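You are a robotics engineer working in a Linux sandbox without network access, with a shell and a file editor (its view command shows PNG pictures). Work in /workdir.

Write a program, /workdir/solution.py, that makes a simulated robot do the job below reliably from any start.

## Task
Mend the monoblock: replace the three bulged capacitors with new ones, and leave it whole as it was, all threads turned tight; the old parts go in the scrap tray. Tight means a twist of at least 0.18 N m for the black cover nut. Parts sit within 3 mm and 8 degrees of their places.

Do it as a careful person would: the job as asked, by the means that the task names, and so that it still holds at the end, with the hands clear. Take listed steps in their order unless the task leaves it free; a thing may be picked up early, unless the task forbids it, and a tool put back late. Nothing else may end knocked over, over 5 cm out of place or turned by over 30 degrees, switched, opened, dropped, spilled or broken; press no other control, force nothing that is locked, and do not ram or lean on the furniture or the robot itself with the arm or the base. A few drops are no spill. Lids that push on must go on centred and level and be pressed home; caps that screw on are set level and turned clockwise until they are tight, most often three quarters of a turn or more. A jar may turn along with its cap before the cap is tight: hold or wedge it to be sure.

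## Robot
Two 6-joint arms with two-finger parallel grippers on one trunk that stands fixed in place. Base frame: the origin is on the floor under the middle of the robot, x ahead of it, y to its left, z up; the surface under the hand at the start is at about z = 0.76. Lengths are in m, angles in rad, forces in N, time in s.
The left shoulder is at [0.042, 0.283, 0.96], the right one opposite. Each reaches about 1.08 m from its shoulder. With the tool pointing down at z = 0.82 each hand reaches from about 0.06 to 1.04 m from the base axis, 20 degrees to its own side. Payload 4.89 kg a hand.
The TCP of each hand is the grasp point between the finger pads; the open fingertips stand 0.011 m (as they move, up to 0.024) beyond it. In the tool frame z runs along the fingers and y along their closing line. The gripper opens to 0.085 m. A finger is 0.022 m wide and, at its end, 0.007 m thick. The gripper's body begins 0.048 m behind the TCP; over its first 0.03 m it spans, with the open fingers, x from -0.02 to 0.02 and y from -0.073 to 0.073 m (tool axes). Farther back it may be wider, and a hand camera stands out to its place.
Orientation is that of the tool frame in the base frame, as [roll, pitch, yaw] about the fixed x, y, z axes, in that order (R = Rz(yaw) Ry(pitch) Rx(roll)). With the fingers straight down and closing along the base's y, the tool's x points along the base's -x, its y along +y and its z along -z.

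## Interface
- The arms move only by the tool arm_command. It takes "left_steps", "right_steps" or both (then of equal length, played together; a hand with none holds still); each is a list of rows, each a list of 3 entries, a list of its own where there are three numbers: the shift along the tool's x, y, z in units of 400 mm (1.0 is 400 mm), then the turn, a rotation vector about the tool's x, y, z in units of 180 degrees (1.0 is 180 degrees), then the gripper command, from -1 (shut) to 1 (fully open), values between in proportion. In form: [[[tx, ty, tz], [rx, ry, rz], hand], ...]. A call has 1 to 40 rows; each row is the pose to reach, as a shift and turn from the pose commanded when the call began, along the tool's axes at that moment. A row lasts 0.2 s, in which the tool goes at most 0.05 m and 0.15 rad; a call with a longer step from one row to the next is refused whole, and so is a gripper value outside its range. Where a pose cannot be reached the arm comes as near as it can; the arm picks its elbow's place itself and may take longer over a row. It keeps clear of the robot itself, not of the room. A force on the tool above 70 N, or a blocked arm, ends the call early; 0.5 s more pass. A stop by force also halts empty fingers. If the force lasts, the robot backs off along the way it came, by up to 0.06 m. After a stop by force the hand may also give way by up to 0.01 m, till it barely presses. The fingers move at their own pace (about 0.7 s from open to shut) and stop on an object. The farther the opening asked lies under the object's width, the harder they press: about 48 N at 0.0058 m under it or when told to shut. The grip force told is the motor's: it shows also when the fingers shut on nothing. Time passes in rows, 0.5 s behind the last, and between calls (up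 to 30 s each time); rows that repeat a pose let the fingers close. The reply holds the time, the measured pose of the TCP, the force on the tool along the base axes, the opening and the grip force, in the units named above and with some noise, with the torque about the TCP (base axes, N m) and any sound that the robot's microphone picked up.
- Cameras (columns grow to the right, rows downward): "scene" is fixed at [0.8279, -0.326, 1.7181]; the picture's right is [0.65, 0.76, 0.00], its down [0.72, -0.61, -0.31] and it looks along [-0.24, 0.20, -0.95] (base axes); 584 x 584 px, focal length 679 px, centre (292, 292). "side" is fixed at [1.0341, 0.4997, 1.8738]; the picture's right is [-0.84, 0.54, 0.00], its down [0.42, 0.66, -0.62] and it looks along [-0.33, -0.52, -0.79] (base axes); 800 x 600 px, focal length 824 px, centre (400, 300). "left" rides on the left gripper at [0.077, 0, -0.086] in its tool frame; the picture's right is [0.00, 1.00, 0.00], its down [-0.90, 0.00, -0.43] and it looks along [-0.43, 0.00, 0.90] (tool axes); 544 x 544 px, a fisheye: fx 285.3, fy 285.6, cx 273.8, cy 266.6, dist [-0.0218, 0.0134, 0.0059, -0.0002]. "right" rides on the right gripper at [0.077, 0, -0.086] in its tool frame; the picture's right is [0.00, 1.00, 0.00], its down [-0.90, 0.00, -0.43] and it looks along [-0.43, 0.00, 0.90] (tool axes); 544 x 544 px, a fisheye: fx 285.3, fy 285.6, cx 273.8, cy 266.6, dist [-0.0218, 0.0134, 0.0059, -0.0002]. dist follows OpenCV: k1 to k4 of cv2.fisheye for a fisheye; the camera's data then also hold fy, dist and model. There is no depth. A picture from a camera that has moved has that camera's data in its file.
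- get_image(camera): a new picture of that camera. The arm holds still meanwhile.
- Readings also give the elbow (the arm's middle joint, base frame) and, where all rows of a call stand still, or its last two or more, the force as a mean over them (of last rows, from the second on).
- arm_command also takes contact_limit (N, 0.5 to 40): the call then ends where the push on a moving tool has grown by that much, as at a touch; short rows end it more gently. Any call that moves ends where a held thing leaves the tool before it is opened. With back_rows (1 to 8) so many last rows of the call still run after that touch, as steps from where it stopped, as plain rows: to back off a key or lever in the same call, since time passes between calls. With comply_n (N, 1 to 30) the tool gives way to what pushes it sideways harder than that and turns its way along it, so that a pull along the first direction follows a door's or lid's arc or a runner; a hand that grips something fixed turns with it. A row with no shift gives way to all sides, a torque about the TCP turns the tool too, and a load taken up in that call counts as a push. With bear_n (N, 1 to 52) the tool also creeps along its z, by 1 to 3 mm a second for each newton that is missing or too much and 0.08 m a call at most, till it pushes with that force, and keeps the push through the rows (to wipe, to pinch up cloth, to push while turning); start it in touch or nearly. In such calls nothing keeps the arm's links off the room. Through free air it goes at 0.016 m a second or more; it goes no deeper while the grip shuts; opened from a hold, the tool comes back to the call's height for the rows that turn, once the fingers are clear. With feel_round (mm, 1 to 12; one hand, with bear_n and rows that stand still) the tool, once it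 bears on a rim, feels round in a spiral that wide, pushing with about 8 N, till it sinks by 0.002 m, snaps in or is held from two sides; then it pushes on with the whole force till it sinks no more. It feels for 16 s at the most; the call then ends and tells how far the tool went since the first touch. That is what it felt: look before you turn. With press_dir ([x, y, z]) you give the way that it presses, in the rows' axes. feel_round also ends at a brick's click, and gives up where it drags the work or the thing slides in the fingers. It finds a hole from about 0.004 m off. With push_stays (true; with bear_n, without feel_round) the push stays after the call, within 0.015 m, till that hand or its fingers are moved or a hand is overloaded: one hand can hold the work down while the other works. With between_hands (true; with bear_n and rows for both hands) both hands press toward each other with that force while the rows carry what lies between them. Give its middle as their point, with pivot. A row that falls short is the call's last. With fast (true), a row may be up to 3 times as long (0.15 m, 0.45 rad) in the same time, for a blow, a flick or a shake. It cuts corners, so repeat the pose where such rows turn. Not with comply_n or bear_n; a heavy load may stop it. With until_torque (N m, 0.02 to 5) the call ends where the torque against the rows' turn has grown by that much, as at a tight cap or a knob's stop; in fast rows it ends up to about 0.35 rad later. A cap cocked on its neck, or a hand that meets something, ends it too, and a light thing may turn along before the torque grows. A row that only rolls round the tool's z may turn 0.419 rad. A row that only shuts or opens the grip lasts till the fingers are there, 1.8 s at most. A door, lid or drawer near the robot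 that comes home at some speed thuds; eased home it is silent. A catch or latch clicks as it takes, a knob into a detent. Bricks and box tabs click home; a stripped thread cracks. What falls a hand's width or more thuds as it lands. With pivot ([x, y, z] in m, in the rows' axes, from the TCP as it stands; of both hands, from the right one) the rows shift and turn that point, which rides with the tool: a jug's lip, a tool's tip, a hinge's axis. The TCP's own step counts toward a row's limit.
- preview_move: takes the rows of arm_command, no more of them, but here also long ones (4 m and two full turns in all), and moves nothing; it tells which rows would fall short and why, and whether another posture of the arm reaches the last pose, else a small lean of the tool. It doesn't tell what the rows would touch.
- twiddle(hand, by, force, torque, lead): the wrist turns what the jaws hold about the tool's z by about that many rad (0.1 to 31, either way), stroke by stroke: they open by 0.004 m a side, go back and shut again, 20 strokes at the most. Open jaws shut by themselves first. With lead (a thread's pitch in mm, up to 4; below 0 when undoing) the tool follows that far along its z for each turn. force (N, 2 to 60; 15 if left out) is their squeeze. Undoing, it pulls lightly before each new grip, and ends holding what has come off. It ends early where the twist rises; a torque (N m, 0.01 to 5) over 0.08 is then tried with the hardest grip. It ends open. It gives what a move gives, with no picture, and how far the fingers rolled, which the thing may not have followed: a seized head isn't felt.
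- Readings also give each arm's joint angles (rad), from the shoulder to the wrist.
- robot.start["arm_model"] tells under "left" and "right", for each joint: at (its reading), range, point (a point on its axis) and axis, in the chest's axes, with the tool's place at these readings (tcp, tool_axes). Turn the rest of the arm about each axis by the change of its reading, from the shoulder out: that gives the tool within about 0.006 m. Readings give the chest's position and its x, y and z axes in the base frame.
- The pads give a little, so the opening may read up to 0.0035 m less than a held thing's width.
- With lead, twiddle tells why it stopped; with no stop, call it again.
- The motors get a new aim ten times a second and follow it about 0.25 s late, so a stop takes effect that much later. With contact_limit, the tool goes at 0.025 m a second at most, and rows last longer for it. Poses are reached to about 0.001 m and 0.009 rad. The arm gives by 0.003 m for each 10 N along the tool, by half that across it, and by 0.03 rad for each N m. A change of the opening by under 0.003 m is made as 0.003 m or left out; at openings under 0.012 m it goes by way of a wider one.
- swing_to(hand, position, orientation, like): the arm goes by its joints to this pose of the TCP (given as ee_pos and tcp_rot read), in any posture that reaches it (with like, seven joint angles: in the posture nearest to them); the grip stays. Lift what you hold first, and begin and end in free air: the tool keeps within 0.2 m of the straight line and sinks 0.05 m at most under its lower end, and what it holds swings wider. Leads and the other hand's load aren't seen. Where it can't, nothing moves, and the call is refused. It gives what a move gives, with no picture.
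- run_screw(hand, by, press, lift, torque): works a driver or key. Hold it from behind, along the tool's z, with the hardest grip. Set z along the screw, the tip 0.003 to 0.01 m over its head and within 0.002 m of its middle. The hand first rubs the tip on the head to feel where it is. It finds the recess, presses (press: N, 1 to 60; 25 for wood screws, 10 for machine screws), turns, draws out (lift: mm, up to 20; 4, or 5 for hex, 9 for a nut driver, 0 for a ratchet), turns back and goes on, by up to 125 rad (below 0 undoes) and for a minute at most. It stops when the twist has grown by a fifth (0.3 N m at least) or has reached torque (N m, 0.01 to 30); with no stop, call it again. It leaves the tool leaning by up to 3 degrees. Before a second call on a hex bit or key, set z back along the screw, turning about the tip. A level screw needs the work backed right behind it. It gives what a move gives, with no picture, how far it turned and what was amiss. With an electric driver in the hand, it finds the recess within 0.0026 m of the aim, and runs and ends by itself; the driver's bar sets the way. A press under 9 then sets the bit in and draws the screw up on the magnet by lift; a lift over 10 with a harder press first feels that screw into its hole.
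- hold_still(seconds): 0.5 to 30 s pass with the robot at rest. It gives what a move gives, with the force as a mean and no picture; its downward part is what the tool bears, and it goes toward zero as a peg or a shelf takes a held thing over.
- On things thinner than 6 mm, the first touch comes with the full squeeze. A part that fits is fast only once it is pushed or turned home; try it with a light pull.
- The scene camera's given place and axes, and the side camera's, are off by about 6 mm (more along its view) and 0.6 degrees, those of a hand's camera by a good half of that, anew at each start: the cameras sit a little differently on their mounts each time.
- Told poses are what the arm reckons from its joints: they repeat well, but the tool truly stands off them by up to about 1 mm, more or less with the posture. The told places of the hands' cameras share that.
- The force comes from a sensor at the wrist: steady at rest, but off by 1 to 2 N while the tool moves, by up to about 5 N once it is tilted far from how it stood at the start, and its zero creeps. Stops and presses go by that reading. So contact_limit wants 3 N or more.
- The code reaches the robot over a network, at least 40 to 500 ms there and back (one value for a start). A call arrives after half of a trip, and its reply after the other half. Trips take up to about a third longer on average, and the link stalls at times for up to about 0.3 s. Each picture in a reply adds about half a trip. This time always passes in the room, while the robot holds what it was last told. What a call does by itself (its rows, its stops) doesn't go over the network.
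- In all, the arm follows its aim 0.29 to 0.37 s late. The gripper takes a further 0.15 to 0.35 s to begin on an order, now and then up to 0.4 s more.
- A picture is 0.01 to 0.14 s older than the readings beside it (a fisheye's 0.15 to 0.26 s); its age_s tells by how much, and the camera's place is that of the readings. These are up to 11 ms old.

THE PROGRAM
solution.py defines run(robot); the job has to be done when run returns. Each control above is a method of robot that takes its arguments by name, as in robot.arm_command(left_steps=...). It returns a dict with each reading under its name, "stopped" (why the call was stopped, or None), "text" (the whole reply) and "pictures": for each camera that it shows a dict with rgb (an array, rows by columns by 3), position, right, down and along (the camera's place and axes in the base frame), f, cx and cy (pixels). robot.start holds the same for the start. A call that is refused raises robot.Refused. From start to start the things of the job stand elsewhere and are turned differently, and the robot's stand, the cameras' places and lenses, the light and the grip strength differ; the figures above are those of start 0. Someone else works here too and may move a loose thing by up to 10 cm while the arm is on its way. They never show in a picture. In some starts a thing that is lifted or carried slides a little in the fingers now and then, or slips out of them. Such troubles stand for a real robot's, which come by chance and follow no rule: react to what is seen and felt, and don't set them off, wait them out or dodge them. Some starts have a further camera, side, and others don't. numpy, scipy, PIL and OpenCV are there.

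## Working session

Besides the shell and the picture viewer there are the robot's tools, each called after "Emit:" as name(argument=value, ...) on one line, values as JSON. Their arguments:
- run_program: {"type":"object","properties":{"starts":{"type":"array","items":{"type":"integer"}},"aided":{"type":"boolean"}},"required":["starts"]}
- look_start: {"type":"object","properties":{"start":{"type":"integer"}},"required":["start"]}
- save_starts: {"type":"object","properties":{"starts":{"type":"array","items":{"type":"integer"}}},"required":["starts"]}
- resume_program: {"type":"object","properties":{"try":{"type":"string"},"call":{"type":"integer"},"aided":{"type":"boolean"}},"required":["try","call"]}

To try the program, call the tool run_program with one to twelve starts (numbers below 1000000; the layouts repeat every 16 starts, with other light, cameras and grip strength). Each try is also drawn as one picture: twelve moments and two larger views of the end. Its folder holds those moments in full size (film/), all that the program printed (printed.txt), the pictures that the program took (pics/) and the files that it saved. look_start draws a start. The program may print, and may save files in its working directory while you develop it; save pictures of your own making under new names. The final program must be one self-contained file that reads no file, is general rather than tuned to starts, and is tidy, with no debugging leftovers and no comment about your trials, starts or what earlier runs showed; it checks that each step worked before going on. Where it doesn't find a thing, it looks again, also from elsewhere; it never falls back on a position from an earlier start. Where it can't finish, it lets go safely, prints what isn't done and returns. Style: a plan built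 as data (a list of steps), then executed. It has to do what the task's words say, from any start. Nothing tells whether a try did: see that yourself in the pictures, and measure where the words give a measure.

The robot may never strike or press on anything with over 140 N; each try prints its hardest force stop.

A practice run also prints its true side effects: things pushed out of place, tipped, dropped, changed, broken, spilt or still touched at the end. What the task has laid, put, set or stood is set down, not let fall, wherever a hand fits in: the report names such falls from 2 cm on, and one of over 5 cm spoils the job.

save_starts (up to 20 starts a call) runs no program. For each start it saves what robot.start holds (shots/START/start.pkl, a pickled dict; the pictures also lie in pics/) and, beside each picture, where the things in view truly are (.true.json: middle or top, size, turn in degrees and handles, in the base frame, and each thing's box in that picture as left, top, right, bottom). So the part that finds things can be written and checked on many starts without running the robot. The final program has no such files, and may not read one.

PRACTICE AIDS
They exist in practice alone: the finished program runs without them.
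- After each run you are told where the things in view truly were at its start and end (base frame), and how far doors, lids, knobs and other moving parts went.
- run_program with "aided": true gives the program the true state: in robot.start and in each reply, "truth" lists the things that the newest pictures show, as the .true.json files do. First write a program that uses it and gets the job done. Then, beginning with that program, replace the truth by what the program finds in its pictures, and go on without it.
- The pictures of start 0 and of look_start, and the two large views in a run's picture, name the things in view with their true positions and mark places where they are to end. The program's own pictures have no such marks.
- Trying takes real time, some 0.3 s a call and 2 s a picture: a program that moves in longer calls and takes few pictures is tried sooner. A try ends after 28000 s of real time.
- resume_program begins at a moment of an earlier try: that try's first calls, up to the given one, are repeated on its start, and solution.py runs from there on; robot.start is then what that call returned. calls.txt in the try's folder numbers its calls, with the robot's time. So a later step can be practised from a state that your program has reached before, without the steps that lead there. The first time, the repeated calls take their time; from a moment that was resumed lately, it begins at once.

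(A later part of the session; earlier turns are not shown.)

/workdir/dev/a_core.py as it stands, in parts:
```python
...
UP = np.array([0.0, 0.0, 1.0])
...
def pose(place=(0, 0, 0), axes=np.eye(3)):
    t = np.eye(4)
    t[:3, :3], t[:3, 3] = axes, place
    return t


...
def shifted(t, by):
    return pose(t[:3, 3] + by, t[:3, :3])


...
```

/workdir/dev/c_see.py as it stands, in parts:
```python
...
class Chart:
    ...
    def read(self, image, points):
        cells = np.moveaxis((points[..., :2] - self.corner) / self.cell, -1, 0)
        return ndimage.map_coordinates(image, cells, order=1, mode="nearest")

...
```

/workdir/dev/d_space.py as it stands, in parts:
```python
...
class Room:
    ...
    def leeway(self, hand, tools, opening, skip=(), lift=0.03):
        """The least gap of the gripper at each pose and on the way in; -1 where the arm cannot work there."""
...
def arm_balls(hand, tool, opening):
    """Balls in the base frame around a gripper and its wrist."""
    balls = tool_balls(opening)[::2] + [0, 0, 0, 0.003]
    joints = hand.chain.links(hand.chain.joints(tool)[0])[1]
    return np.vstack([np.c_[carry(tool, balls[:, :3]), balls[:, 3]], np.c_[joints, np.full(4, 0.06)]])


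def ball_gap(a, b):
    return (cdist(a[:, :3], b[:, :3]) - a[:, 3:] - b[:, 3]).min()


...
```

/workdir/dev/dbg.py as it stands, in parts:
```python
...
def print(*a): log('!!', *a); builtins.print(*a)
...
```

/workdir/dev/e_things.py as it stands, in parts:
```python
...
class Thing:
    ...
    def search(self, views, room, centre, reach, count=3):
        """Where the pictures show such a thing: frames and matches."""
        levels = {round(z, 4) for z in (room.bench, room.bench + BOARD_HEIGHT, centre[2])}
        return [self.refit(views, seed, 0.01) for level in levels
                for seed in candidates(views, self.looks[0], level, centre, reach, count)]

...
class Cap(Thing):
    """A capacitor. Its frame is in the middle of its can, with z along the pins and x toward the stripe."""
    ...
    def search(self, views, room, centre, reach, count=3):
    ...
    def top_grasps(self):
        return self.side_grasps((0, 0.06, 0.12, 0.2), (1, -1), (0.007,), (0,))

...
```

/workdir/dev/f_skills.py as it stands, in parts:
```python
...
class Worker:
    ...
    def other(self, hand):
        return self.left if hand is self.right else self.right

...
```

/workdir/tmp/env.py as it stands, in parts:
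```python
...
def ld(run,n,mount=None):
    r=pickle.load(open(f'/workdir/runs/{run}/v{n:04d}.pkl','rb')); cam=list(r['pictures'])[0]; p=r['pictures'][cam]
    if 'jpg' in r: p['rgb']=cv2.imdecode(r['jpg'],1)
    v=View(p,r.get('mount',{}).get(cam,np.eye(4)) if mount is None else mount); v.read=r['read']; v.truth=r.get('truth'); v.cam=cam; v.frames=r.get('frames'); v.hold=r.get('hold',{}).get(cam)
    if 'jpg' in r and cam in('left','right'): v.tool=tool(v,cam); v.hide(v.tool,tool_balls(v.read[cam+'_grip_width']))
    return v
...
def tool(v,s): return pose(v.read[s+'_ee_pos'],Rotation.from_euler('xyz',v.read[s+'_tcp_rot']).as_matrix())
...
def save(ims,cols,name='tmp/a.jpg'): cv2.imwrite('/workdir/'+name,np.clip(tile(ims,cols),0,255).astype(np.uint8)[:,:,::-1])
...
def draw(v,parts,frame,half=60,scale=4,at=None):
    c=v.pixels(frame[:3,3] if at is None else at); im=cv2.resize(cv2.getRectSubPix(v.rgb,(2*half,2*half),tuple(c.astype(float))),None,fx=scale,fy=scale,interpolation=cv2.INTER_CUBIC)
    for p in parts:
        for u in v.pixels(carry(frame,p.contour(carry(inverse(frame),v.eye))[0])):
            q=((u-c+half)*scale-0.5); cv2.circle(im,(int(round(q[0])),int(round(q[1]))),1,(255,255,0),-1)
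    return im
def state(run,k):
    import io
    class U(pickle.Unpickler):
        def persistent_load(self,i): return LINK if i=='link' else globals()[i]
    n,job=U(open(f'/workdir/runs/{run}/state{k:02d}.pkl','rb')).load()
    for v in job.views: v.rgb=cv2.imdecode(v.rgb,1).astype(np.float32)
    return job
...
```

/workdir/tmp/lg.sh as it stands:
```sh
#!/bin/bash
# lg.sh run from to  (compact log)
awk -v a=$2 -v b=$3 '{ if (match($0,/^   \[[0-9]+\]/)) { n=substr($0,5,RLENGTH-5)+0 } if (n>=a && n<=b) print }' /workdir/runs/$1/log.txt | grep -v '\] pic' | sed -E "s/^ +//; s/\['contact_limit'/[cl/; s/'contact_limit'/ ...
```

```bash
cd /workdir; for s in 0 11 3 9; do echo "--- $s"; grep -nE '^==|^!!' runs/017_start$s/log.txt | head -12; done; tmp/lg.sh 017_start9 40 130
```

```text
--- 0
1:== step 0 find the monoblock call 0 wall 0
6:== step 1 look the bench over call 4 wall 3
41:== step 2 unscrew a cover nut call 38 wall 109
127:== step 3 unscrew a cover nut call 109 wall 510
214:== step 4 lift off the cover call 181 wall 843
246:== step 5 lift off the hold-down bar call 205 wall 926
299:== step 6 pull a bulged capacitor and scrap it call 250 wall 1050
317:!! pull a bulged capacitor and scrap it: the two hands find no room at a bulged capacitor
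334:!! pull a bulged capacitor and scrap it: the two hands find no room at a bulged capacitor
351:!! pull a bulged capacitor and scrap it: the two hands find no room at a bulged capacitor
368:!! pull a bulged capacitor and scrap it: the two hands find no room at a bulged capacitor
385:!! pull a bulged capacitor and scrap it: the two hands find no room at a bulged capacitor
--- 11
1:== step 0 find the monoblock call 0 wall 0
6:== step 1 look the bench over call 4 wall 5
41:== step 2 unscrew a cover nut call 38 wall 114
126:== step 3 unscrew a cover nut call 108 wall 494
203:!! unscrew a cover nut: the cover nut does not come free
323:== step 4 lift off the cover call 274 wall 1450
354:== step 5 lift off the hold-down bar call 297 wall 1531
389:== step 6 pull a bulged capacitor and scrap it call 324 wall 1616
406:!! pull a bulged capacitor and scrap it: the two hands find no room at a bulged capacitor
423:!! pull a bulged capacitor and scrap it: the two hands find no room at a bulged capacitor
440:!! pull a bulged capacitor and scrap it: the two hands find no room at a bulged capacitor
457:!! pull a bulged capacitor and scrap it: the two hands find no room at a bulged capacitor
--- 3
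1:== step 0 find the monoblock call 0 wall 0
6:== step 1 look the bench over call 4 wall 5
41:== step 2 unscrew a cover nut call 38 wall 116
126:== step 3 unscrew a cover nut call 108 wall 501
213:== step 4 lift off the cover call 180 wall 852
248:== step 5 lift off the hold-down bar call 207 wall 944
280:== step 6 pull a bulged capacitor and scrap it call 231 wall 1028
298:!! pull a bulged capacitor and scrap it: the two hands find no room at a bulged capacitor
315:!! pull a bulged capacitor and scrap it: the two hands find no room at a bulged capacitor
332:!! pull a bulged capacitor and scrap it: the two hands find no room at a bulged capacitor
349:!! pull a bulged capacitor and scrap it: the two hands find no room at a bulged capacitor
366:!! pull a bulged capacitor and scrap it: the two hands find no room at a bulged capacitor
--- 9
1:== step 0 find the monoblock call 0 wall 0
6:== step 1 look the bench over call 4 wall 5
41:== step 2 unscrew a cover nut call 38 wall 115
127:== step 3 unscrew a cover nut call 109 wall 528
199:!! unscrew a cover nut: the cover nut slipped out of the fingers
239:!! unscrew a cover nut: the cover nut is not to be seen
247:== step 4 lift off the cover call 215 wall 949
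279:== step 5 lift off the hold-down bar call 239 wall 1038
312:== step 6 pull a bulged capacitor and scrap it call 264 wall 1107
330:!! pull a bulged capacitor and scrap it: the two hands find no room at a bulged capacitor
347:!! pull a bulged capacitor and scrap it: the two hands find no room at a bulged capacitor
364:!! pull a bulged capacitor and scrap it: the two hands find no room at a bulged capacitor
[41] 66.4 R n6 0.6882 -0.1424 0.9020 y0.416 F -0.1 -0.6 0.0 Tz 0.01 w 0.0853 0.1  
[43] 68.6 R n6 0.6884 -0.1423 0.9021 y-1.583 F -0.6 0.2 0.2 Tz 0.01 w 0.0853 0.1  
locate right cover<0.6885 -0.0598 0.8014 y-0.1> [ 0.    -0.083  0.06 ] ->  
[45] 71.2 R n7 0.6876 -0.1434 0.9143 y-2.386 F -0.3 0.4 -0.3 Tz -0.01 w 0.0351 0.0  
sight cover nut<0.6884 -0.1430 0.8469 y-0.1> -> <0.6885 -0.1431 0.8469 y-0.1> m0.87
[47] 72.9 R n2 0.6881 -0.1434 0.8962 y-2.384 F -0.1 -0.5 0.3 Tz 0.03 w 0.0351 0.0 {cl: 5} 
[48] 74.1 R n2 0.6881 -0.1434 0.8965 y-2.384 F -0.3 -0.1 0.1 Tz 0.02 w 0.0351 0.0  
[49] 76.5 R n8 0.6884 -0.1429 0.8748 y-2.384 F -0.5 0.1 0.3 Tz 0.02 w 0.0351 0.1 {cl: 4.0} 
[50] 78.8 R n1 0.6886 -0.1430 0.8749 y-2.384 F -2.1 -3.1 0.7 Tz 0.0 w 0.0232 21.2  
[51] 82.3 R n14 0.6887 -0.1431 0.8759 y-3.065 F -1.8 -3.3 0.1 Tz -0.01 w 0.0232 21.3  
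[52] 83.4 R n1 0.6887 -0.1431 0.8759 y-3.064 F -1.6 -3.5 0.4 Tz 0.01 w 0.0232 21.3  
[53] 84.8 R n3 0.6887 -0.1431 0.8759 y-3.064 F -0.4 -2.9 -5.9 Tz 0.01 w 0.0232 20.9  
[54] 85.8 R n1 0.6887 -0.1430 0.8759 y-3.062 F -1.4 -3.1 -1.5 Tz 0.03 w 0.0232 21.2  
holds_fast -> True 
[55] 87.2 R n1 0.6888 -0.1428 0.8760 y-3.067 F -0.2 -0.1 0.0 Tz 0.01 w 0.0335 0.1  
[56] 90.8 R n14 0.6888 -0.1428 0.8761 y-2.390 F 0.3 0.2 0.2 Tz 0.01 w 0.0335 0.0  
[57] 93.0 R n1 0.6888 -0.1427 0.8762 y-2.381 F -0.1 0.3 -0.3 Tz 0.0 w 0.0235 21.1  
[58] 96.6 R n14 0.6888 -0.1431 0.8770 y-3.065 F -1.0 -0.4 0.5 Tz -0.01 w 0.0235 21.3  
[59] 97.6 R n1 0.6888 -0.1431 0.8770 y-3.065 F -0.4 0.3 0.2 Tz 0.04 w 0.0235 21.7  
[60] 99.0 R n3 0.6889 -0.1431 0.8770 y-3.065 F -0.4 0.0 -7.8 Tz 0.01 w 0.0235 21.5  
[61] 100.0 R n1 0.6889 -0.1431 0.8770 y-3.067 F -1.7 -0.7 -0.9 Tz 0.01 w 0.0235 21.8  
holds_fast -> True 
[62] 101.4 R n1 0.6889 -0.1430 0.8771 y-3.067 F -0.8 -0.2 0.5 Tz 0.01 w 0.0327 0.0  
[63] 105.0 R n14 0.6890 -0.1430 0.8772 y-2.385 F -0.5 0.5 0.0 Tz 0.01 w 0.0327 0.1  
[64] 106.4 R n1 0.6888 -0.1428 0.8773 y-2.385 F -0.8 0.5 0.2 Tz -0.01 w 0.024 25.3  
[65] 110.0 R n14 0.6889 -0.1431 0.8784 y-3.064 F -1.8 -3.5 0.3 Tz -0.01 w 0.024 25.1  
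[66] 111.0 R n1 0.6890 -0.1432 0.8784 y-3.060 F -1.6 -3.0 0.2 Tz 0.01 w 0.024 24.4  
[67] 112.4 R n3 0.6890 -0.1432 0.8784 y-3.065 F -0.5 -0.3 -8.5 Tz 0.04 w 0.024 24.7  
[68] 113.4 R n1 0.6890 -0.1432 0.8784 y-3.065 F -1.2 -0.5 -4.0 Tz 0.03 w 0.024 24.5  
holds_fast -> True 
[69] 114.8 R n1 0.6894 -0.1431 0.8789 y-3.065 F -0.6 -0.3 0.2 Tz 0.01 w 0.0327 0.0  
[70] 118.4 R n14 0.6893 -0.1430 0.8787 y-2.384 F -0.1 0.6 -0.2 Tz 0.01 w 0.0327 0.2  
[71] 120.5 R n1 0.6890 -0.1426 0.8787 y-2.384 F -0.1 0.2 0.0 Tz 0.03 w 0.0235 21.6  
[72] 124.1 R n14 0.6894 -0.1430 0.8795 y-3.067 F -1.0 -0.5 0.1 Tz -0.01 w 0.0232 20.9  
[73] 125.0 R n1 0.6894 -0.1430 0.8795 y-3.067 F -0.6 -0.1 0.0 Tz 0.03 w 0.0232 21.3  
[74] 126.4 R n3 0.6894 -0.1430 0.8796 y-3.068 F -0.8 -2.1 -5.9 Tz 0.02 w 0.0232 20.8  
[75] 127.4 R n1 0.6894 -0.1429 0.8795 y-3.068 F -2.4 -3.0 0.1 Tz 0.03 w 0.0232 21.0  
holds_fast -> True 
[76] 128.8 R n1 0.6896 -0.1426 0.8797 y-3.068 F -0.3 0.1 0.4 Tz 0.0 w 0.0324 0.0  
[77] 132.4 R n14 0.6896 -0.1425 0.8798 y-2.385 F 0.4 0.0 -0.4 Tz -0.01 w 0.0324 0.0  
[78] 134.5 R n1 0.6891 -0.1423 0.8799 y-2.385 F 0.1 0.3 -0.5 Tz 0.0 w 0.0235 21.0  
[79] 138.1 R n14 0.6895 -0.1429 0.8808 y-3.064 F -2.1 -2.4 0.7 Tz -0.02 w 0.0235 21.0  
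[80] 139.1 R n1 0.6895 -0.1429 0.8808 y-3.064 F -1.5 -2.5 0.0 Tz -0.01 w 0.0235 21.6  
[81] 140.5 R n3 0.6895 -0.1429 0.8809 y-3.065 F -0.6 0.0 -8.5 Tz 0.01 w 0.0235 21.5  
[82] 141.5 R n1 0.6896 -0.1429 0.8808 y-3.065 F -3.5 -3.1 -2.2 Tz 0.01 w 0.0235 21.3  
holds_fast -> True 
[83] 144.1 R n1 0.6895 -0.1429 0.8809 y-3.067 F -0.8 0.1 0.2 Tz 0.0 w 0.0327 0.0  
[84] 147.7 R n14 0.6898 -0.1421 0.8810 y-2.388 F 0.0 -0.1 0.2 Tz 0.0 w 0.0327 0.2  
[85] 149.7 R n1 0.6896 -0.1421 0.8812 y-2.386 F 0.0 0.1 0.1 Tz 0.0 w 0.024 27.5  
[86] 153.4 R n14 0.6899 -0.1429 0.8820 y-3.065 F -0.3 0.2 0.3 Tz -0.03 w 0.024 28.3  
[87] 154.4 R n1 0.6899 -0.1430 0.8820 y-3.065 F -0.2 0.6 0.3 Tz 0.0 w 0.024 28.2  
[88] 155.8 R n3 0.6899 -0.1430 0.8820 y-3.065 F -0.1 0.6 -8.4 Tz 0.01 w 0.024 28.0  
[89] 156.8 R n1 0.6899 -0.1430 0.8820 y-3.065 F -1.3 -0.1 -1.1 Tz 0.0 w 0.024 27.7  
holds_fast -> True 
[90] 158.2 R n1 0.6899 -0.1429 0.8820 y-3.065 F -0.5 0.4 0.4 Tz 0.0 w 0.0327 0.0  
[91] 161.8 R n14 0.6898 -0.1429 0.8821 y-2.385 F -0.3 0.1 0.0 Tz 0.01 w 0.0327 0.0  
[92] 164.0 R n1 0.6896 -0.1421 0.8823 y-2.383 F -3.4 1.2 0.5 Tz 0.03 w 0.0235 20.9  
[93] 167.6 R n14 0.6899 -0.1424 0.8828 y-3.070 F -2.7 -2.0 0.4 Tz 0.0 w 0.0232 20.5  
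[94] 168.6 R n1 0.6899 -0.1424 0.8828 y-3.067 F -2.2 -1.8 0.0 Tz 0.0 w 0.0232 21.1  
[95] 170.0 R n3 0.6902 -0.1418 0.8858 y-3.069 F -0.6 0.4 -0.6 Tz 0.0 w 0.0232 20.4  
holds_fast -> False 
[96] 171.4 R n3 0.6901 -0.1421 0.8974 y-3.069 F 0.1 0.4 -0.1 Tz -0.01 w 0.0232 20.6 {cl: 15} 
[97] 180.7 R n40 0.5800 -0.1664 0.9042 y-1.849 F 0.4 -0.4 0.0 Tz 0.0 w 0.0232 20.2  
[98] 183.3 R n9 0.5686 -0.1690 0.8200 y-2.381 F -0.1 0.0 -0.2 Tz 0.01 w 0.0232 21.4  
hold cover nut match 0.85 shift [0.18 0.   0.54] turn [ 0.    0.41 -0.  ]
[100] 184.6 R n1 0.5687 -0.1690 0.8201 y-2.381 F -0.2 0.5 0.2 Tz 0.03 w 0.0232 20.6  
[101] 186.0 R n3 0.5687 -0.1688 0.8055 y-2.381 F -0.4 0.1 0.5 Tz 0.01 w 0.0232 20.6 {cl: 5} 
[102] 187.2 R n2 0.5684 -0.1695 0.8054 y-2.381 F -0.2 0.1 0.0 Tz 0.01 w 0.0232 20.6  
[103] 188.4 R n2 0.5675 -0.1691 0.8054 y-2.381 F -0.1 -0.5 0.1 Tz 0.0 w 0.0232 20.7  
[104] 189.6 R n2 0.5683 -0.1695 0.8050 y-2.381 F -0.4 -0.2 -0.1 Tz 0.0 w 0.0232 20.4  
[105] 191.4 R n9 0.5683 -0.1695 0.8011 y-2.381 F -0.3 -0.2 1.7 Tz 0.01 w 0.0232 20.5 {cl: 3.0} STOP6 the force on the tool changed by as much
lower right <0.5681 -0.1693 0.7718 y0.0> 0.0000 -> 0.0007 
[106] 192.4 R n1 0.5683 -0.1695 0.8011 y-2.381 F -0.2 -0.5 0.9 Tz 0.02 w 0.0232 20.7  
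[107] 193.8 R n1 0.5686 -0.1691 0.8011 y-2.381 F -0.1 -0.5 0.7 Tz 0.0 w 0.0356 0.0  
[108] 195.2 R n3 0.5683 -0.1690 0.8411 y-2.381 F -0.5 0.2 0.5 Tz -0.01 w 0.0356 0.1  
set_down right arr5364 arr5364 -> True 
sight cover nut<0.5681 -0.1693 0.7718 y0.0> -> <0.5681 -0.1693 0.7718 y-0.0> m0.84
== step 3 unscrew a cover nut call 109 wall 528
nut_work cover nut<0.6887 0.0232 0.8474 y-0.1> -> (left 0.0000 2.8000) 
[110] 200.2 R n19 0.5005 -0.4493 1.0496 y0.002 F 0.1 0.4 -0.1 Tz 0.01 w 0.0356 0.0  
[111] 203.4 L n12 0.6858 0.0224 0.9020 y1.428 F 0.2 0.2 -0.1 Tz 0.01 w 0.0853 0.0  
[113] 205.6 L n6 0.6867 0.0224 0.9018 y-0.570 F 0.1 0.0 -0.4 Tz 0.01 w 0.0853 0.0  
[115] 207.8 L n6 0.6866 0.0224 0.9018 y-2.566 F -0.3 0.6 -0.3 Tz 0.01 w 0.0853 0.2  
locate left cover<0.6889 -0.0594 0.8019 y0.2> [0.    0.083 0.06 ] ->  
[117] 210.4 L n7 0.6882 0.0229 0.9149 y2.917 F 0.6 0.5 -0.6 Tz 0.0 w 0.0356 0.1  
sight cover nut<0.6886 0.0233 0.8471 y0.2> -> <0.6882 0.0234 0.8471 y0.2> m0.88
[119] 212.1 L n2 0.6881 0.0236 0.8964 y2.919 F 0.2 0.7 -0.2 Tz 0.02 w 0.0356 0.0 {cl: 5} 
[120] 213.3 L n2 0.6893 0.0233 0.8966 y2.919 F 0.1 0.2 -0.3 Tz 0.01 w 0.0356 0.0  
[121] 214.6 L n2 0.6883 0.0235 0.8968 y2.919 F 0.0 0.0 -0.5 Tz 0.0 w 0.0356 0.0  
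[122] 217.1 L n8 0.6886 0.0232 0.8746 y2.919 F 0.3 -0.2 0.1 Tz 0.01 w 0.0356 0.1 {cl: 4.0} 
[123] 219.1 L n1 0.6886 0.0231 0.8745 y2.917 F -0.1 0.2 1.0 Tz 0.0 w 0.0232 21.0  
[124] 222.7 L n14 0.6882 0.0231 0.8755 y2.234 F 0.5 0.9 -0.6 Tz 0.0 w 0.0232 21.4  
[125] 223.8 L n1 0.6882 0.0231 0.8755 y2.233 F 0.8 1.1 -0.6 Tz 0.02 w 0.0232 21.9  
[126] 225.2 L n3 0.6882 0.0231 0.8755 y2.233 F 2.6 3.0 -6.7 Tz 0.0 w 0.0232 21.4  
[127] 226.2 L n1 0.6882 0.0231 0.8755 y2.234 F 1.3 3.9 -0.5 Tz 0.01 w 0.0232 21.5  
holds_fast -> True 
[128] 227.6 L n1 0.6881 0.0227 0.8757 y2.234 F 0.3 0.6 -0.4 Tz 0.02 w 0.0335 0.0  
[129] 231.2 L n14 0.6878 0.0226 0.8760 y2.915 F -0.2 0.2 0.0 Tz 0.03 w 0.0335 0.0  
[130] 232.8 L n1 0.6879 0.0232 0.8760 y2.915 F 0.6 3.6 -0.3 Tz 0.03 w 0.024 24.7  
```

View /workdir/runs/017_start9/film.png

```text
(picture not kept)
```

```bash
cd /workdir && tmp/lg.sh 017_start9 160 215 | head -70; echo; tmp/lg.sh 017_start11 160 200 | head -50
```

```text
[160] 293.4 L n1 0.6879 0.0235 0.8822 y2.234 F 1.6 3.3 -0.2 Tz -0.01 w 0.024 24.6  
[161] 294.8 L n3 0.6879 0.0235 0.8822 y2.233 F 1.0 0.6 -8.8 Tz 0.0 w 0.024 24.5  
[162] 295.8 L n1 0.6879 0.0235 0.8822 y2.233 F -0.3 1.0 -4.4 Tz 0.01 w 0.024 24.5  
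holds_fast -> True 
[163] 297.2 L n1 0.6873 0.0238 0.8827 y2.233 F 0.4 0.8 -0.1 Tz 0.03 w 0.0327 0.0  
[164] 300.9 L n14 0.6873 0.0235 0.8825 y2.917 F -0.2 0.6 -0.5 Tz 0.0 w 0.0327 0.0  
[165] 303.2 L n1 0.6874 0.0236 0.8826 y2.917 F -0.2 0.9 -0.4 Tz 0.03 w 0.0235 21.0  
[166] 306.8 L n14 0.6878 0.0233 0.8833 y2.233 F -0.2 0.5 -0.1 Tz 0.04 w 0.0232 20.7  
[167] 307.8 L n1 0.6878 0.0234 0.8833 y2.231 F -0.3 0.6 -0.3 Tz 0.04 w 0.0232 20.6  
[168] 309.1 L n3 0.6876 0.0230 0.8861 y2.231 F 0.2 0.9 -0.6 Tz 0.02 w 0.0232 21.0  
holds_fast -> False 
[169] 310.5 L n3 0.6872 0.0229 0.8984 y2.231 F -0.4 0.2 -0.7 Tz 0.0 w 0.0232 20.3 {cl: 15} 
[170] 314.3 L n40 0.6561 0.0302 0.9038 y0.762 F 0.4 0.6 0.0 Tz 0.03 w 0.0167 0.1  STOP14 the held thing left the tool; the comman
!! unscrew a cover nut: the cover nut slipped out of the fingers
[171] 315.3 L n1 0.6561 0.0303 0.9038 y0.763 F 0.4 0.6 -0.1 Tz 0.03 w 0.0167 0.0  
[172] 316.7 L n1 0.6561 0.0303 0.9038 y0.763 F 0.4 0.6 0.0 Tz 0.03 w 0.0248 0.0  
[173] 318.7 L n6 0.6558 0.0302 0.9340 y0.763 F 0.1 1.2 -0.6 Tz 0.0 w 0.0248 0.0 {cl: 15} 
[174] 320.7 L n6 0.6557 0.0302 0.9402 y1.423 F 0.4 0.9 -0.5 Tz 0.01 w 0.0853 0.1  
[176] 322.9 L n6 0.6562 0.0300 0.9402 y-0.583 F 0.6 -0.1 -0.7 Tz 0.03 w 0.0853 0.1  
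[178] 325.1 L n6 0.6560 0.0300 0.9401 y-2.578 F 0.4 0.5 -0.1 Tz 0.01 w 0.0853 0.1  
[180] 326.8 L n3 0.6559 0.0299 1.0105 y-2.576 F 0.6 1.0 -0.2 Tz 0.02 w 0.0853 0.1  
[182] 329.0 L n6 0.6558 0.0299 1.0104 y-0.584 F 0.1 1.0 0.1 Tz 0.03 w 0.0853 0.1  
[184] 331.2 L n6 0.6560 0.0306 1.0105 y1.419 F 0.3 0.4 -0.6 Tz 0.02 w 0.0853 0.1  
[186] 334.0 L n8 0.8534 0.1411 0.8350 y1.660 F 0.0 0.4 -0.4 Tz 0.02 w 0.0853 0.1  
[188] 336.2 L n6 0.8534 0.1409 0.8353 y-0.337 F 0.2 0.7 -0.5 Tz 0.02 w 0.0853 0.0  
[190] 338.4 L n6 0.8535 0.1409 0.8354 y-2.336 F 0.2 1.0 0.2 Tz 0.03 w 0.0853 0.1  
[192] 340.1 L n3 0.8537 0.1409 0.9054 y-2.334 F 0.5 0.3 -0.9 Tz 0.0 w 0.0853 0.0  
[194] 342.3 L n6 0.8538 0.1410 0.9056 y-0.337 F -0.2 0.5 -0.2 Tz 0.02 w 0.0853 0.0  
[196] 344.5 L n6 0.8537 0.1409 0.9054 y1.660 F 0.2 0.6 -0.3 Tz 0.0 w 0.0853 0.1  
[198] 346.8 L n5 0.9490 0.2182 0.8389 y1.775 F 0.3 0.2 0.1 Tz 0.01 w 0.0853 0.1  
[200] 348.9 L n6 0.9493 0.2181 0.8393 y-0.222 F 0.5 -0.1 0.0 Tz 0.02 w 0.0853 0.1  
[202] 351.1 L n6 0.9492 0.2181 0.8393 y-2.222 F 0.3 0.4 -0.2 Tz 0.03 w 0.0853 0.0  
[204] 353.1 L n3 0.9313 0.1430 0.8225 y-2.308 F 0.2 0.8 -0.3 Tz 0.0 w 0.0853 0.1  
[206] 355.3 L n6 0.9314 0.1428 0.8227 y-0.309 F 0.5 0.8 0.1 Tz 0.02 w 0.0853 0.0  
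[208] 357.5 L n6 0.9309 0.1429 0.8229 y1.695 F 0.0 0.4 -0.5 Tz 0.02 w 0.0853 0.0  
!! unscrew a cover nut: the cover nut is not to be seen
[210] 359.2 L n2 0.9201 0.1122 0.8230 y1.659 F 0.4 0.6 -0.2 Tz 0.02 w 0.0853 0.1  
[212] 361.4 L n6 0.9200 0.1120 0.8223 y-0.343 F 0.3 0.1 0.0 Tz 0.01 w 0.0853 0.1  
[214] 363.6 L n6 0.9199 0.1120 0.8222 y-2.345 F 0.7 -0.1 0.1 Tz 0.0 w 0.0853 0.1  
locate left cover nut<1.1001 0.0472 0.7585 y-180.0> ->  
== step 4 lift off the cover call 215 wall 949

[160] 287.4 R n15 0.8855 -0.0249 0.8772 y-0.561 F 0.1 -0.3 -0.2 Tz 0.0 w 0.0328 0.1  
[161] 289.5 R n1 0.8855 -0.0247 0.8774 y-0.561 F 0.7 0.5 -0.4 Tz -0.01 w 0.0241 37.1  
[162] 293.2 R n15 0.8872 -0.0285 0.8777 y1.444 F 2.1 0.7 0.1 Tz 0.02 w 0.0241 36.5  
[163] 294.1 R n1 0.8872 -0.0285 0.8777 y1.444 F 1.7 0.6 0.0 Tz 0.04 w 0.0241 36.8  
[164] 295.4 R n3 0.8872 -0.0285 0.8777 y1.444 F 5.5 1.6 -3.5 Tz 0.03 w 0.0241 36.6  
[165] 296.3 R n1 0.8872 -0.0286 0.8777 y1.444 F 6.0 2.2 -0.1 Tz 0.02 w 0.0241 36.8  
holds_fast -> True 
[166] 298.0 R n1 0.8872 -0.0285 0.8777 y1.444 F 0.4 0.6 -0.1 Tz 0.02 w 0.0328 0.1  
[167] 301.7 R n15 0.8850 -0.0249 0.8777 y-0.557 F 0.1 -0.1 -0.3 Tz 0.0 w 0.0328 0.1  
[168] 303.6 R n1 0.8851 -0.0247 0.8776 y-0.555 F 0.0 0.2 -0.2 Tz 0.0 w 0.0235 36.7  
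[169] 307.4 R n15 0.8870 -0.0287 0.8780 y1.447 F 0.6 -2.5 0.1 Tz -0.01 w 0.0235 36.8  
[170] 308.3 R n1 0.8871 -0.0287 0.8780 y1.449 F 1.9 -1.9 0.2 Tz 0.01 w 0.0235 37.0  
[171] 309.6 R n3 0.8867 -0.0287 0.8780 y1.451 F 6.1 1.2 -2.4 Tz 0.03 w 0.0235 37.1  
holds_fast -> False 
[172] 310.9 R n3 0.8866 -0.0307 0.8852 y1.446 F 0.1 -5.2 -13.2 Tz 0.02 w 0.0235 36.4 {cl: 15} 
[173] 312.2 R n3 0.8868 -0.0268 0.8783 y1.448 F -1.2 1.5 -6.6 Tz 0.06 w 0.0235 36.3 {cl: 15} 
!! unscrew a cover nut: the cover nut does not come free
[174] 313.1 R n1 0.8868 -0.0268 0.8783 y1.447 F -3.1 -1.4 -2.9 Tz 0.07 w 0.0235 36.2  
[175] 315.2 R n1 0.8868 -0.0268 0.8783 y1.447 F 0.2 -0.5 0.0 Tz 0.04 w 0.0316 0.1  
[176] 317.3 R n7 0.8851 -0.0302 0.9081 y1.447 F 0.3 0.3 -0.4 Tz 0.01 w 0.0316 0.0 {cl: 15} 
nut_work cover nut<0.8879 -0.0262 0.8510 y-0.1> -> (right -0.1000 1.0000) 
[177] 319.9 R n9 0.8717 -0.0332 0.9025 y2.444 F 0.7 0.3 -0.1 Tz 0.01 w 0.0853 0.1  
[179] 321.9 R n6 0.8717 -0.0329 0.9025 y0.444 F 0.4 -0.3 0.0 Tz 0.02 w 0.0853 0.0  
[181] 324.0 R n6 0.8726 -0.0327 0.9019 y-1.559 F 0.2 -0.1 -0.3 Tz 0.01 w 0.0853 0.0  
locate right cover<0.8871 -0.1070 0.8025 y0.3> [0.    0.083 0.06 ] ->  
[183] 326.8 R n9 0.8813 -0.0205 0.9181 y-0.554 F 0.0 0.0 -0.1 Tz -0.01 w 0.0357 0.1  
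sight cover nut<0.8870 -0.0241 0.8507 y0.3> -> <0.8873 -0.0237 0.8507 y0.3> m0.80
[185] 328.4 R n2 0.8825 -0.0215 0.9006 y-0.554 F 0.5 -0.1 0.5 Tz 0.03 w 0.0357 0.0 {cl: 5} 
[186] 329.5 R n2 0.8834 -0.0217 0.9007 y-0.554 F 0.1 -0.2 0.2 Tz 0.01 w 0.0357 0.2  
[187] 331.8 R n8 0.8847 -0.0235 0.8784 y-0.553 F 0.4 -0.1 0.6 Tz 0.01 w 0.0357 0.0 {cl: 4.0} 
[188] 333.9 R n1 0.8850 -0.0231 0.8786 y-0.553 F 0.5 -0.2 0.4 Tz 0.01 w 0.0232 36.6  
[189] 337.6 R n15 0.8866 -0.0267 0.8790 y1.445 F 1.4 0.7 0.7 Tz 0.0 w 0.0232 36.8  
[190] 338.5 R n1 0.8866 -0.0267 0.8790 y1.444 F 1.3 0.5 0.3 Tz 0.03 w 0.0232 36.2  
[191] 339.8 R n3 0.8866 -0.0267 0.8790 y1.444 F -0.6 0.0 -4.9 Tz 0.03 w 0.0232 36.6  
[192] 340.7 R n1 0.8866 -0.0267 0.8790 y1.444 F -0.9 0.2 0.2 Tz 0.04 w 0.0232 36.4  
holds_fast -> True 
[193] 342.0 R n1 0.8866 -0.0267 0.8790 y1.444 F -0.1 0.2 0.3 Tz 0.02 w 0.0331 0.1  
[194] 345.7 R n15 0.8848 -0.0230 0.8791 y-0.555 F 0.3 0.0 0.2 Tz -0.01 w 0.0331 0.1  
[195] 347.8 R n1 0.8849 -0.0228 0.8790 y-0.555 F 0.9 0.3 0.2 Tz -0.04 w 0.0235 36.1  
[196] 351.5 R n15 0.8867 -0.0268 0.8795 y1.447 F 0.2 0.0 0.0 Tz 0.01 w 0.0235 36.8  
[197] 352.4 R n1 0.8868 -0.0268 0.8795 y1.446 F 0.5 0.2 0.0 Tz 0.0 w 0.0235 35.7  
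[198] 353.7 R n3 0.8868 -0.0268 0.8795 y1.446 F -1.9 -0.7 -5.7 Tz 0.01 w 0.0235 36.5  
[199] 354.6 R n1 0.8868 -0.0268 0.8795 y1.447 F -3.0 -1.1 -0.3 Tz 0.02 w 0.0235 36.1  
holds_fast -> True 
[200] 355.9 R n1 0.8869 -0.0268 0.8797 y1.446 F 0.3 0.2 0.1 Tz 0.03 w 0.0331 0.2  
```

```bash
cd /workdir && tmp/lg.sh 017_start0 250 264 | head -30; cat > tmp/t1.py <<'E'
exec(open('/workdir/tmp/env.py').read())
job=state('017_start0',6)
hand=job.fitter; holder=job.other(hand); self=job
for cap in job.bulged:
    rests=self.chassis.rests(cap.seat[1,3]); lw=self.room.leeway(holder,pose(UP*0.004)@rests,0.0)
    print(len(rests),(lw>0.0035).sum(),(lw>0).sum(),lw.max())
    grasps,costs=cap.top_grasps(); print(len(grasps))
    for play in (0.013,0.005):
        g=self.room.leeway(hand,cap.frame@grasps,0.025+play,[cap],0.023); print(play,(g>0.0003).sum(),g.max())
E
python3 tmp/t1.py
```

```text
sight hold-down bar<0.6775 0.3687 0.7605 y90.6> -> <0.6768 0.3684 0.7606 y90.7> m0.95
== step 6 pull a bulged capacitor and scrap it call 250 wall 1050
[251] 414.9 L n8 0.4999 0.4508 1.0505 y0.004 F 0.0 0.1 -0.5 Tz 0.01 w 0.0195 0.1  
[252] 418.6 R n15 0.7220 -0.3430 0.8663 y-1.882 F -0.1 -0.2 0.1 Tz 0.02 w 0.0853 0.1  
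[254] 420.5 R n6 0.7219 -0.3432 0.8664 y0.119 F 0.1 -0.8 0.5 Tz 0.02 w 0.0853 0.1  
[256] 422.5 R n6 0.7219 -0.3431 0.8664 y2.117 F 0.4 -0.4 0.3 Tz 0.01 w 0.0853 0.1  
locate right scrap tray<0.7230 -0.3423 0.7723 y0.1> ->  
contents -> [] 
[258] 425.7 R n10 0.7606 0.0315 0.8816 y2.572 F 0.2 -0.2 -0.1 Tz 0.0 w 0.0853 0.1  
[260] 427.7 R n6 0.7605 0.0314 0.8818 y0.569 F 0.1 -0.4 -0.2 Tz 0.02 w 0.0853 0.1  
[262] 429.6 R n6 0.7608 0.0311 0.8818 y-1.426 F 0.8 0.0 -0.4 Tz 0.01 w 0.0853 0.1  
locate right chassis<0.7393 -0.0109 0.7719 y0.7> [0.022 0.042 0.052] ->  
choose bulged capacitor<0.7608 0.0314 0.8089 y90.7> arr192 arr192 -> None cpu 0.8
!! pull a bulged capacitor and scrap it: the two hands find no room at a bulged capacitor
[264] 434.1 R n10 0.7225 -0.3424 0.8682 y-1.887 F 0.4 -0.6 0.1 Tz 0.01 w 0.0853 0.0  
1260 154 370 0.004401270204285047
192
0.013 86 0.009155814395253703
0.005 82 0.008353568190686445
1800 205 520 0.004401270204285047
192
0.013 136 0.009155814395253703
0.005 184 0.008353568190686445
1260 147 362 0.004401270204285047
192
0.013 86 0.009155814395253703
0.005 82 0.008353568190686445
```

```bash
cd /workdir && cat > tmp/t1.py <<'E'
exec(open('/workdir/tmp/env.py').read())
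job=state('017_start0',6)
hand=job.fitter; holder=job.other(hand); self=job
print(hand.side, holder.side)
for cap in job.bulged:
    rests=self.chassis.rests(cap.seat[1,3]); lw=self.room.leeway(holder,pose(UP*0.004)@rests,0.0); rests=rests[lw>0.002]
    holding = [np.vstack([arm_balls(holder, shifted(rest, UP * z), 0.0) for z in (0, 0.02)]) for rest in rests]
    grasps,costs=cap.top_grasps()
    g=self.room.leeway(hand,cap.frame@grasps,0.025+0.013,[cap],0.023); grasps=grasps[g>0.0003]
    G=np.array([[ball_gap(b,np.vstack([arm_balls(hand, shifted(cap.frame @ gr, UP * z), Cap.width + 0.01) for z in (0, 0.025)])) for b in holding] for gr in grasps[::3]])
    i,j=np.unravel_index(np.argmax(G),G.shape); print(G.shape,G.max()); t=cap.frame@grasps[::3][i]; print(t, rests[j])
    a=arm_balls(hand,t,0.035); b=arm_balls(holder,rests[j],0.0); D=cdist(a[:,:3],b[:,:3])-a[:,3:]-b[:,3]; k=np.unravel_index(np.argmin(D),D.shape); print(a[k[0]],b[k[1]],k,len(a))
E
python3 tmp/t1.py; grep -n "hold" dev/x*.py | head -20; ls runs/015_start0 runs/016_start0 | head -40
```

```text
right left
(29, 241) 0.009226732468064543
[[ 0.7011 -0.6987 -0.1421  0.7644]
 [-0.6848 -0.7154  0.1388  0.028 ]
 [-0.1987  0.     -0.9801  0.8249]
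 [ 0.      0.      0.      1.    ]] [[-0.796  -0.0118  0.6051  0.7212]
 [-0.0094  0.9999  0.0071  0.0488]
 [-0.6052  0.     -0.7961  0.8193]
 [ 0.      0.      0.      1.    ]]
[0.7413 0.0247 0.8056 0.004 ] [0.739  0.0431 0.8043 0.004 ] (np.int64(0), np.int64(17)) 77
(46, 326) 0.025215750432171054
[[ 0.8656 -0.4897 -0.1044  0.764 ]
 [-0.4862 -0.8719  0.0586 -0.0121]
 [-0.1197  0.     -0.9928  0.8252]
 [ 0.      0.      0.      1.    ]] [[-0.796  -0.0118  0.6051  0.7212]
 [-0.0094  0.9999  0.0071  0.0488]
 [-0.6052  0.     -0.7961  0.8193]
 [ 0.      0.      0.      1.    ]]
[0.7378 0.0152 0.9343 0.0105] [0.6974 0.0376 0.9318 0.0105] (np.int64(62), np.int64(62)) 77
(29, 231) 0.022503341796045875
[[-0.0116  0.9999 -0.0023  0.7621]
 [ 0.98    0.0118  0.1987 -0.0574]
 [ 0.1987  0.     -0.9801  0.8249]
 [ 0.      0.      0.      1.    ]] [[-0.6941  0.4897  0.5276  0.7225]
 [ 0.3899  0.8719 -0.2964  0.0037]
 [-0.6052  0.     -0.7961  0.8193]
 [ 0.      0.      0.      1.    ]]
[0.7543 0.0084 0.9318 0.011 ] [0.7133 0.0214 0.9222 0.0105] (np.int64(70), np.int64(63)) 77
runs/015_start0:
calls.txt
film
film.png
printed.txt
solution.py

runs/016_start0:
calls.txt
film
film.png
pics
printed.txt
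solution.py
```

```bash
cd /workdir && sed -n 245,255p runs/017_start0/calls.txt | cut -c1-150; cat > tmp/t1.py <<'E'
exec(open('/workdir/tmp/env.py').read())
job=state('017_start9',3); room=job.room; nut=job.nuts[1]
ims=[]
for trip in [(175,177,179),(181,183,185),(187,189,191),(193,195,197),(199,201,203),(205,207,209),(211,213,215)]:
    vs=[ld('017_start9',n) for n in trip]
    c=np.mean([v.tool[:3,3] for v in vs],0); c[2]=job.cover.frame[2,3]+0.046
    f=sorted(nut.search(vs,room,c,0.2),key=lambda o:-o[1])[:4]
    print(trip,[(o[0][:3,3].round(3).tolist(),round(o[1],2)) for o in f])
    ims.append(draw(vs[1],nut.looks,f[0][0],50,2.5))
print([t for t in ld('017_start9',177).truth if 'nut' in t['name']])
save(ims,4)
E
python3 tmp/t1.py
```

```text
245 407.2 s arm_command
246 408.9 s arm_command
247 409.8 s arm_command
248 411.0 s arm_command
249 412.3 s arm_command
250 412.4 s get_image
251 414.9 s arm_command
252 418.6 s arm_command
253 418.6 s get_image
254 420.5 s arm_command
255 420.6 s get_image
(175, 177, 179) [([0.568, -0.169, 0.771], 0.82), ([0.673, 0.026, 0.847], 0.79), ([0.567, -0.18, 0.76], 0.56), ([0.853, 0.142, 0.772], 0.48)]
(181, 183, 185) [([0.568, -0.169, 0.772], 0.84), ([0.673, 0.025, 0.847], 0.83), ([0.565, -0.174, 0.76], 0.53), ([0.854, 0.141, 0.772], 0.41)]
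(187, 189, 191) [([0.93, -0.065, 0.772], 0.34), ([0.735, 0.222, 0.848], 0.26), ([0.854, 0.145, 0.772], 0.23), ([0.698, 0.024, 0.772], 0.22)]
(193, 195, 197) [([1.051, 0.196, 0.76], 0.34), ([1.049, 0.193, 0.847], 0.32), ([0.854, 0.144, 0.772], 0.28), ([0.861, 0.084, 0.772], 0.27)]
(199, 201, 203) [([1.1, 0.09, 0.759], 0.4), ([0.972, 0.032, 0.848], 0.32), ([0.808, 0.146, 0.772], 0.24), ([0.979, 0.026, 0.847], 0.23)]
(205, 207, 209) [([1.101, 0.048, 0.759], 0.49), ([0.904, -0.065, 0.772], 0.37), ([0.917, -0.063, 0.772], 0.37), ([1.139, 0.345, 0.76], 0.28)]
(211, 213, 215) [([0.901, -0.094, 0.76], 0.34), ([0.812, 0.153, 0.772], 0.25), ([0.964, 0.221, 0.847], 0.19), ([0.861, 0.083, 0.772], 0.17)]
[{'name': 'black cover nut', 'centre': [0.673, 0.025, 0.855], 'size': [0.024, 0.024, 0.014], 'yaw': -76.0, 'tilt': 0, 'foot_top_z': [0.848, 0.862]}, {'name': 'black cover nut', 'centre': [0.567, -0.169, 0.779], 'size': [0.024, 0.024, 0.014], 'yaw': 29.0, 'tilt': 0, 'foot_top_z': [0.772, 0.786]}]
```

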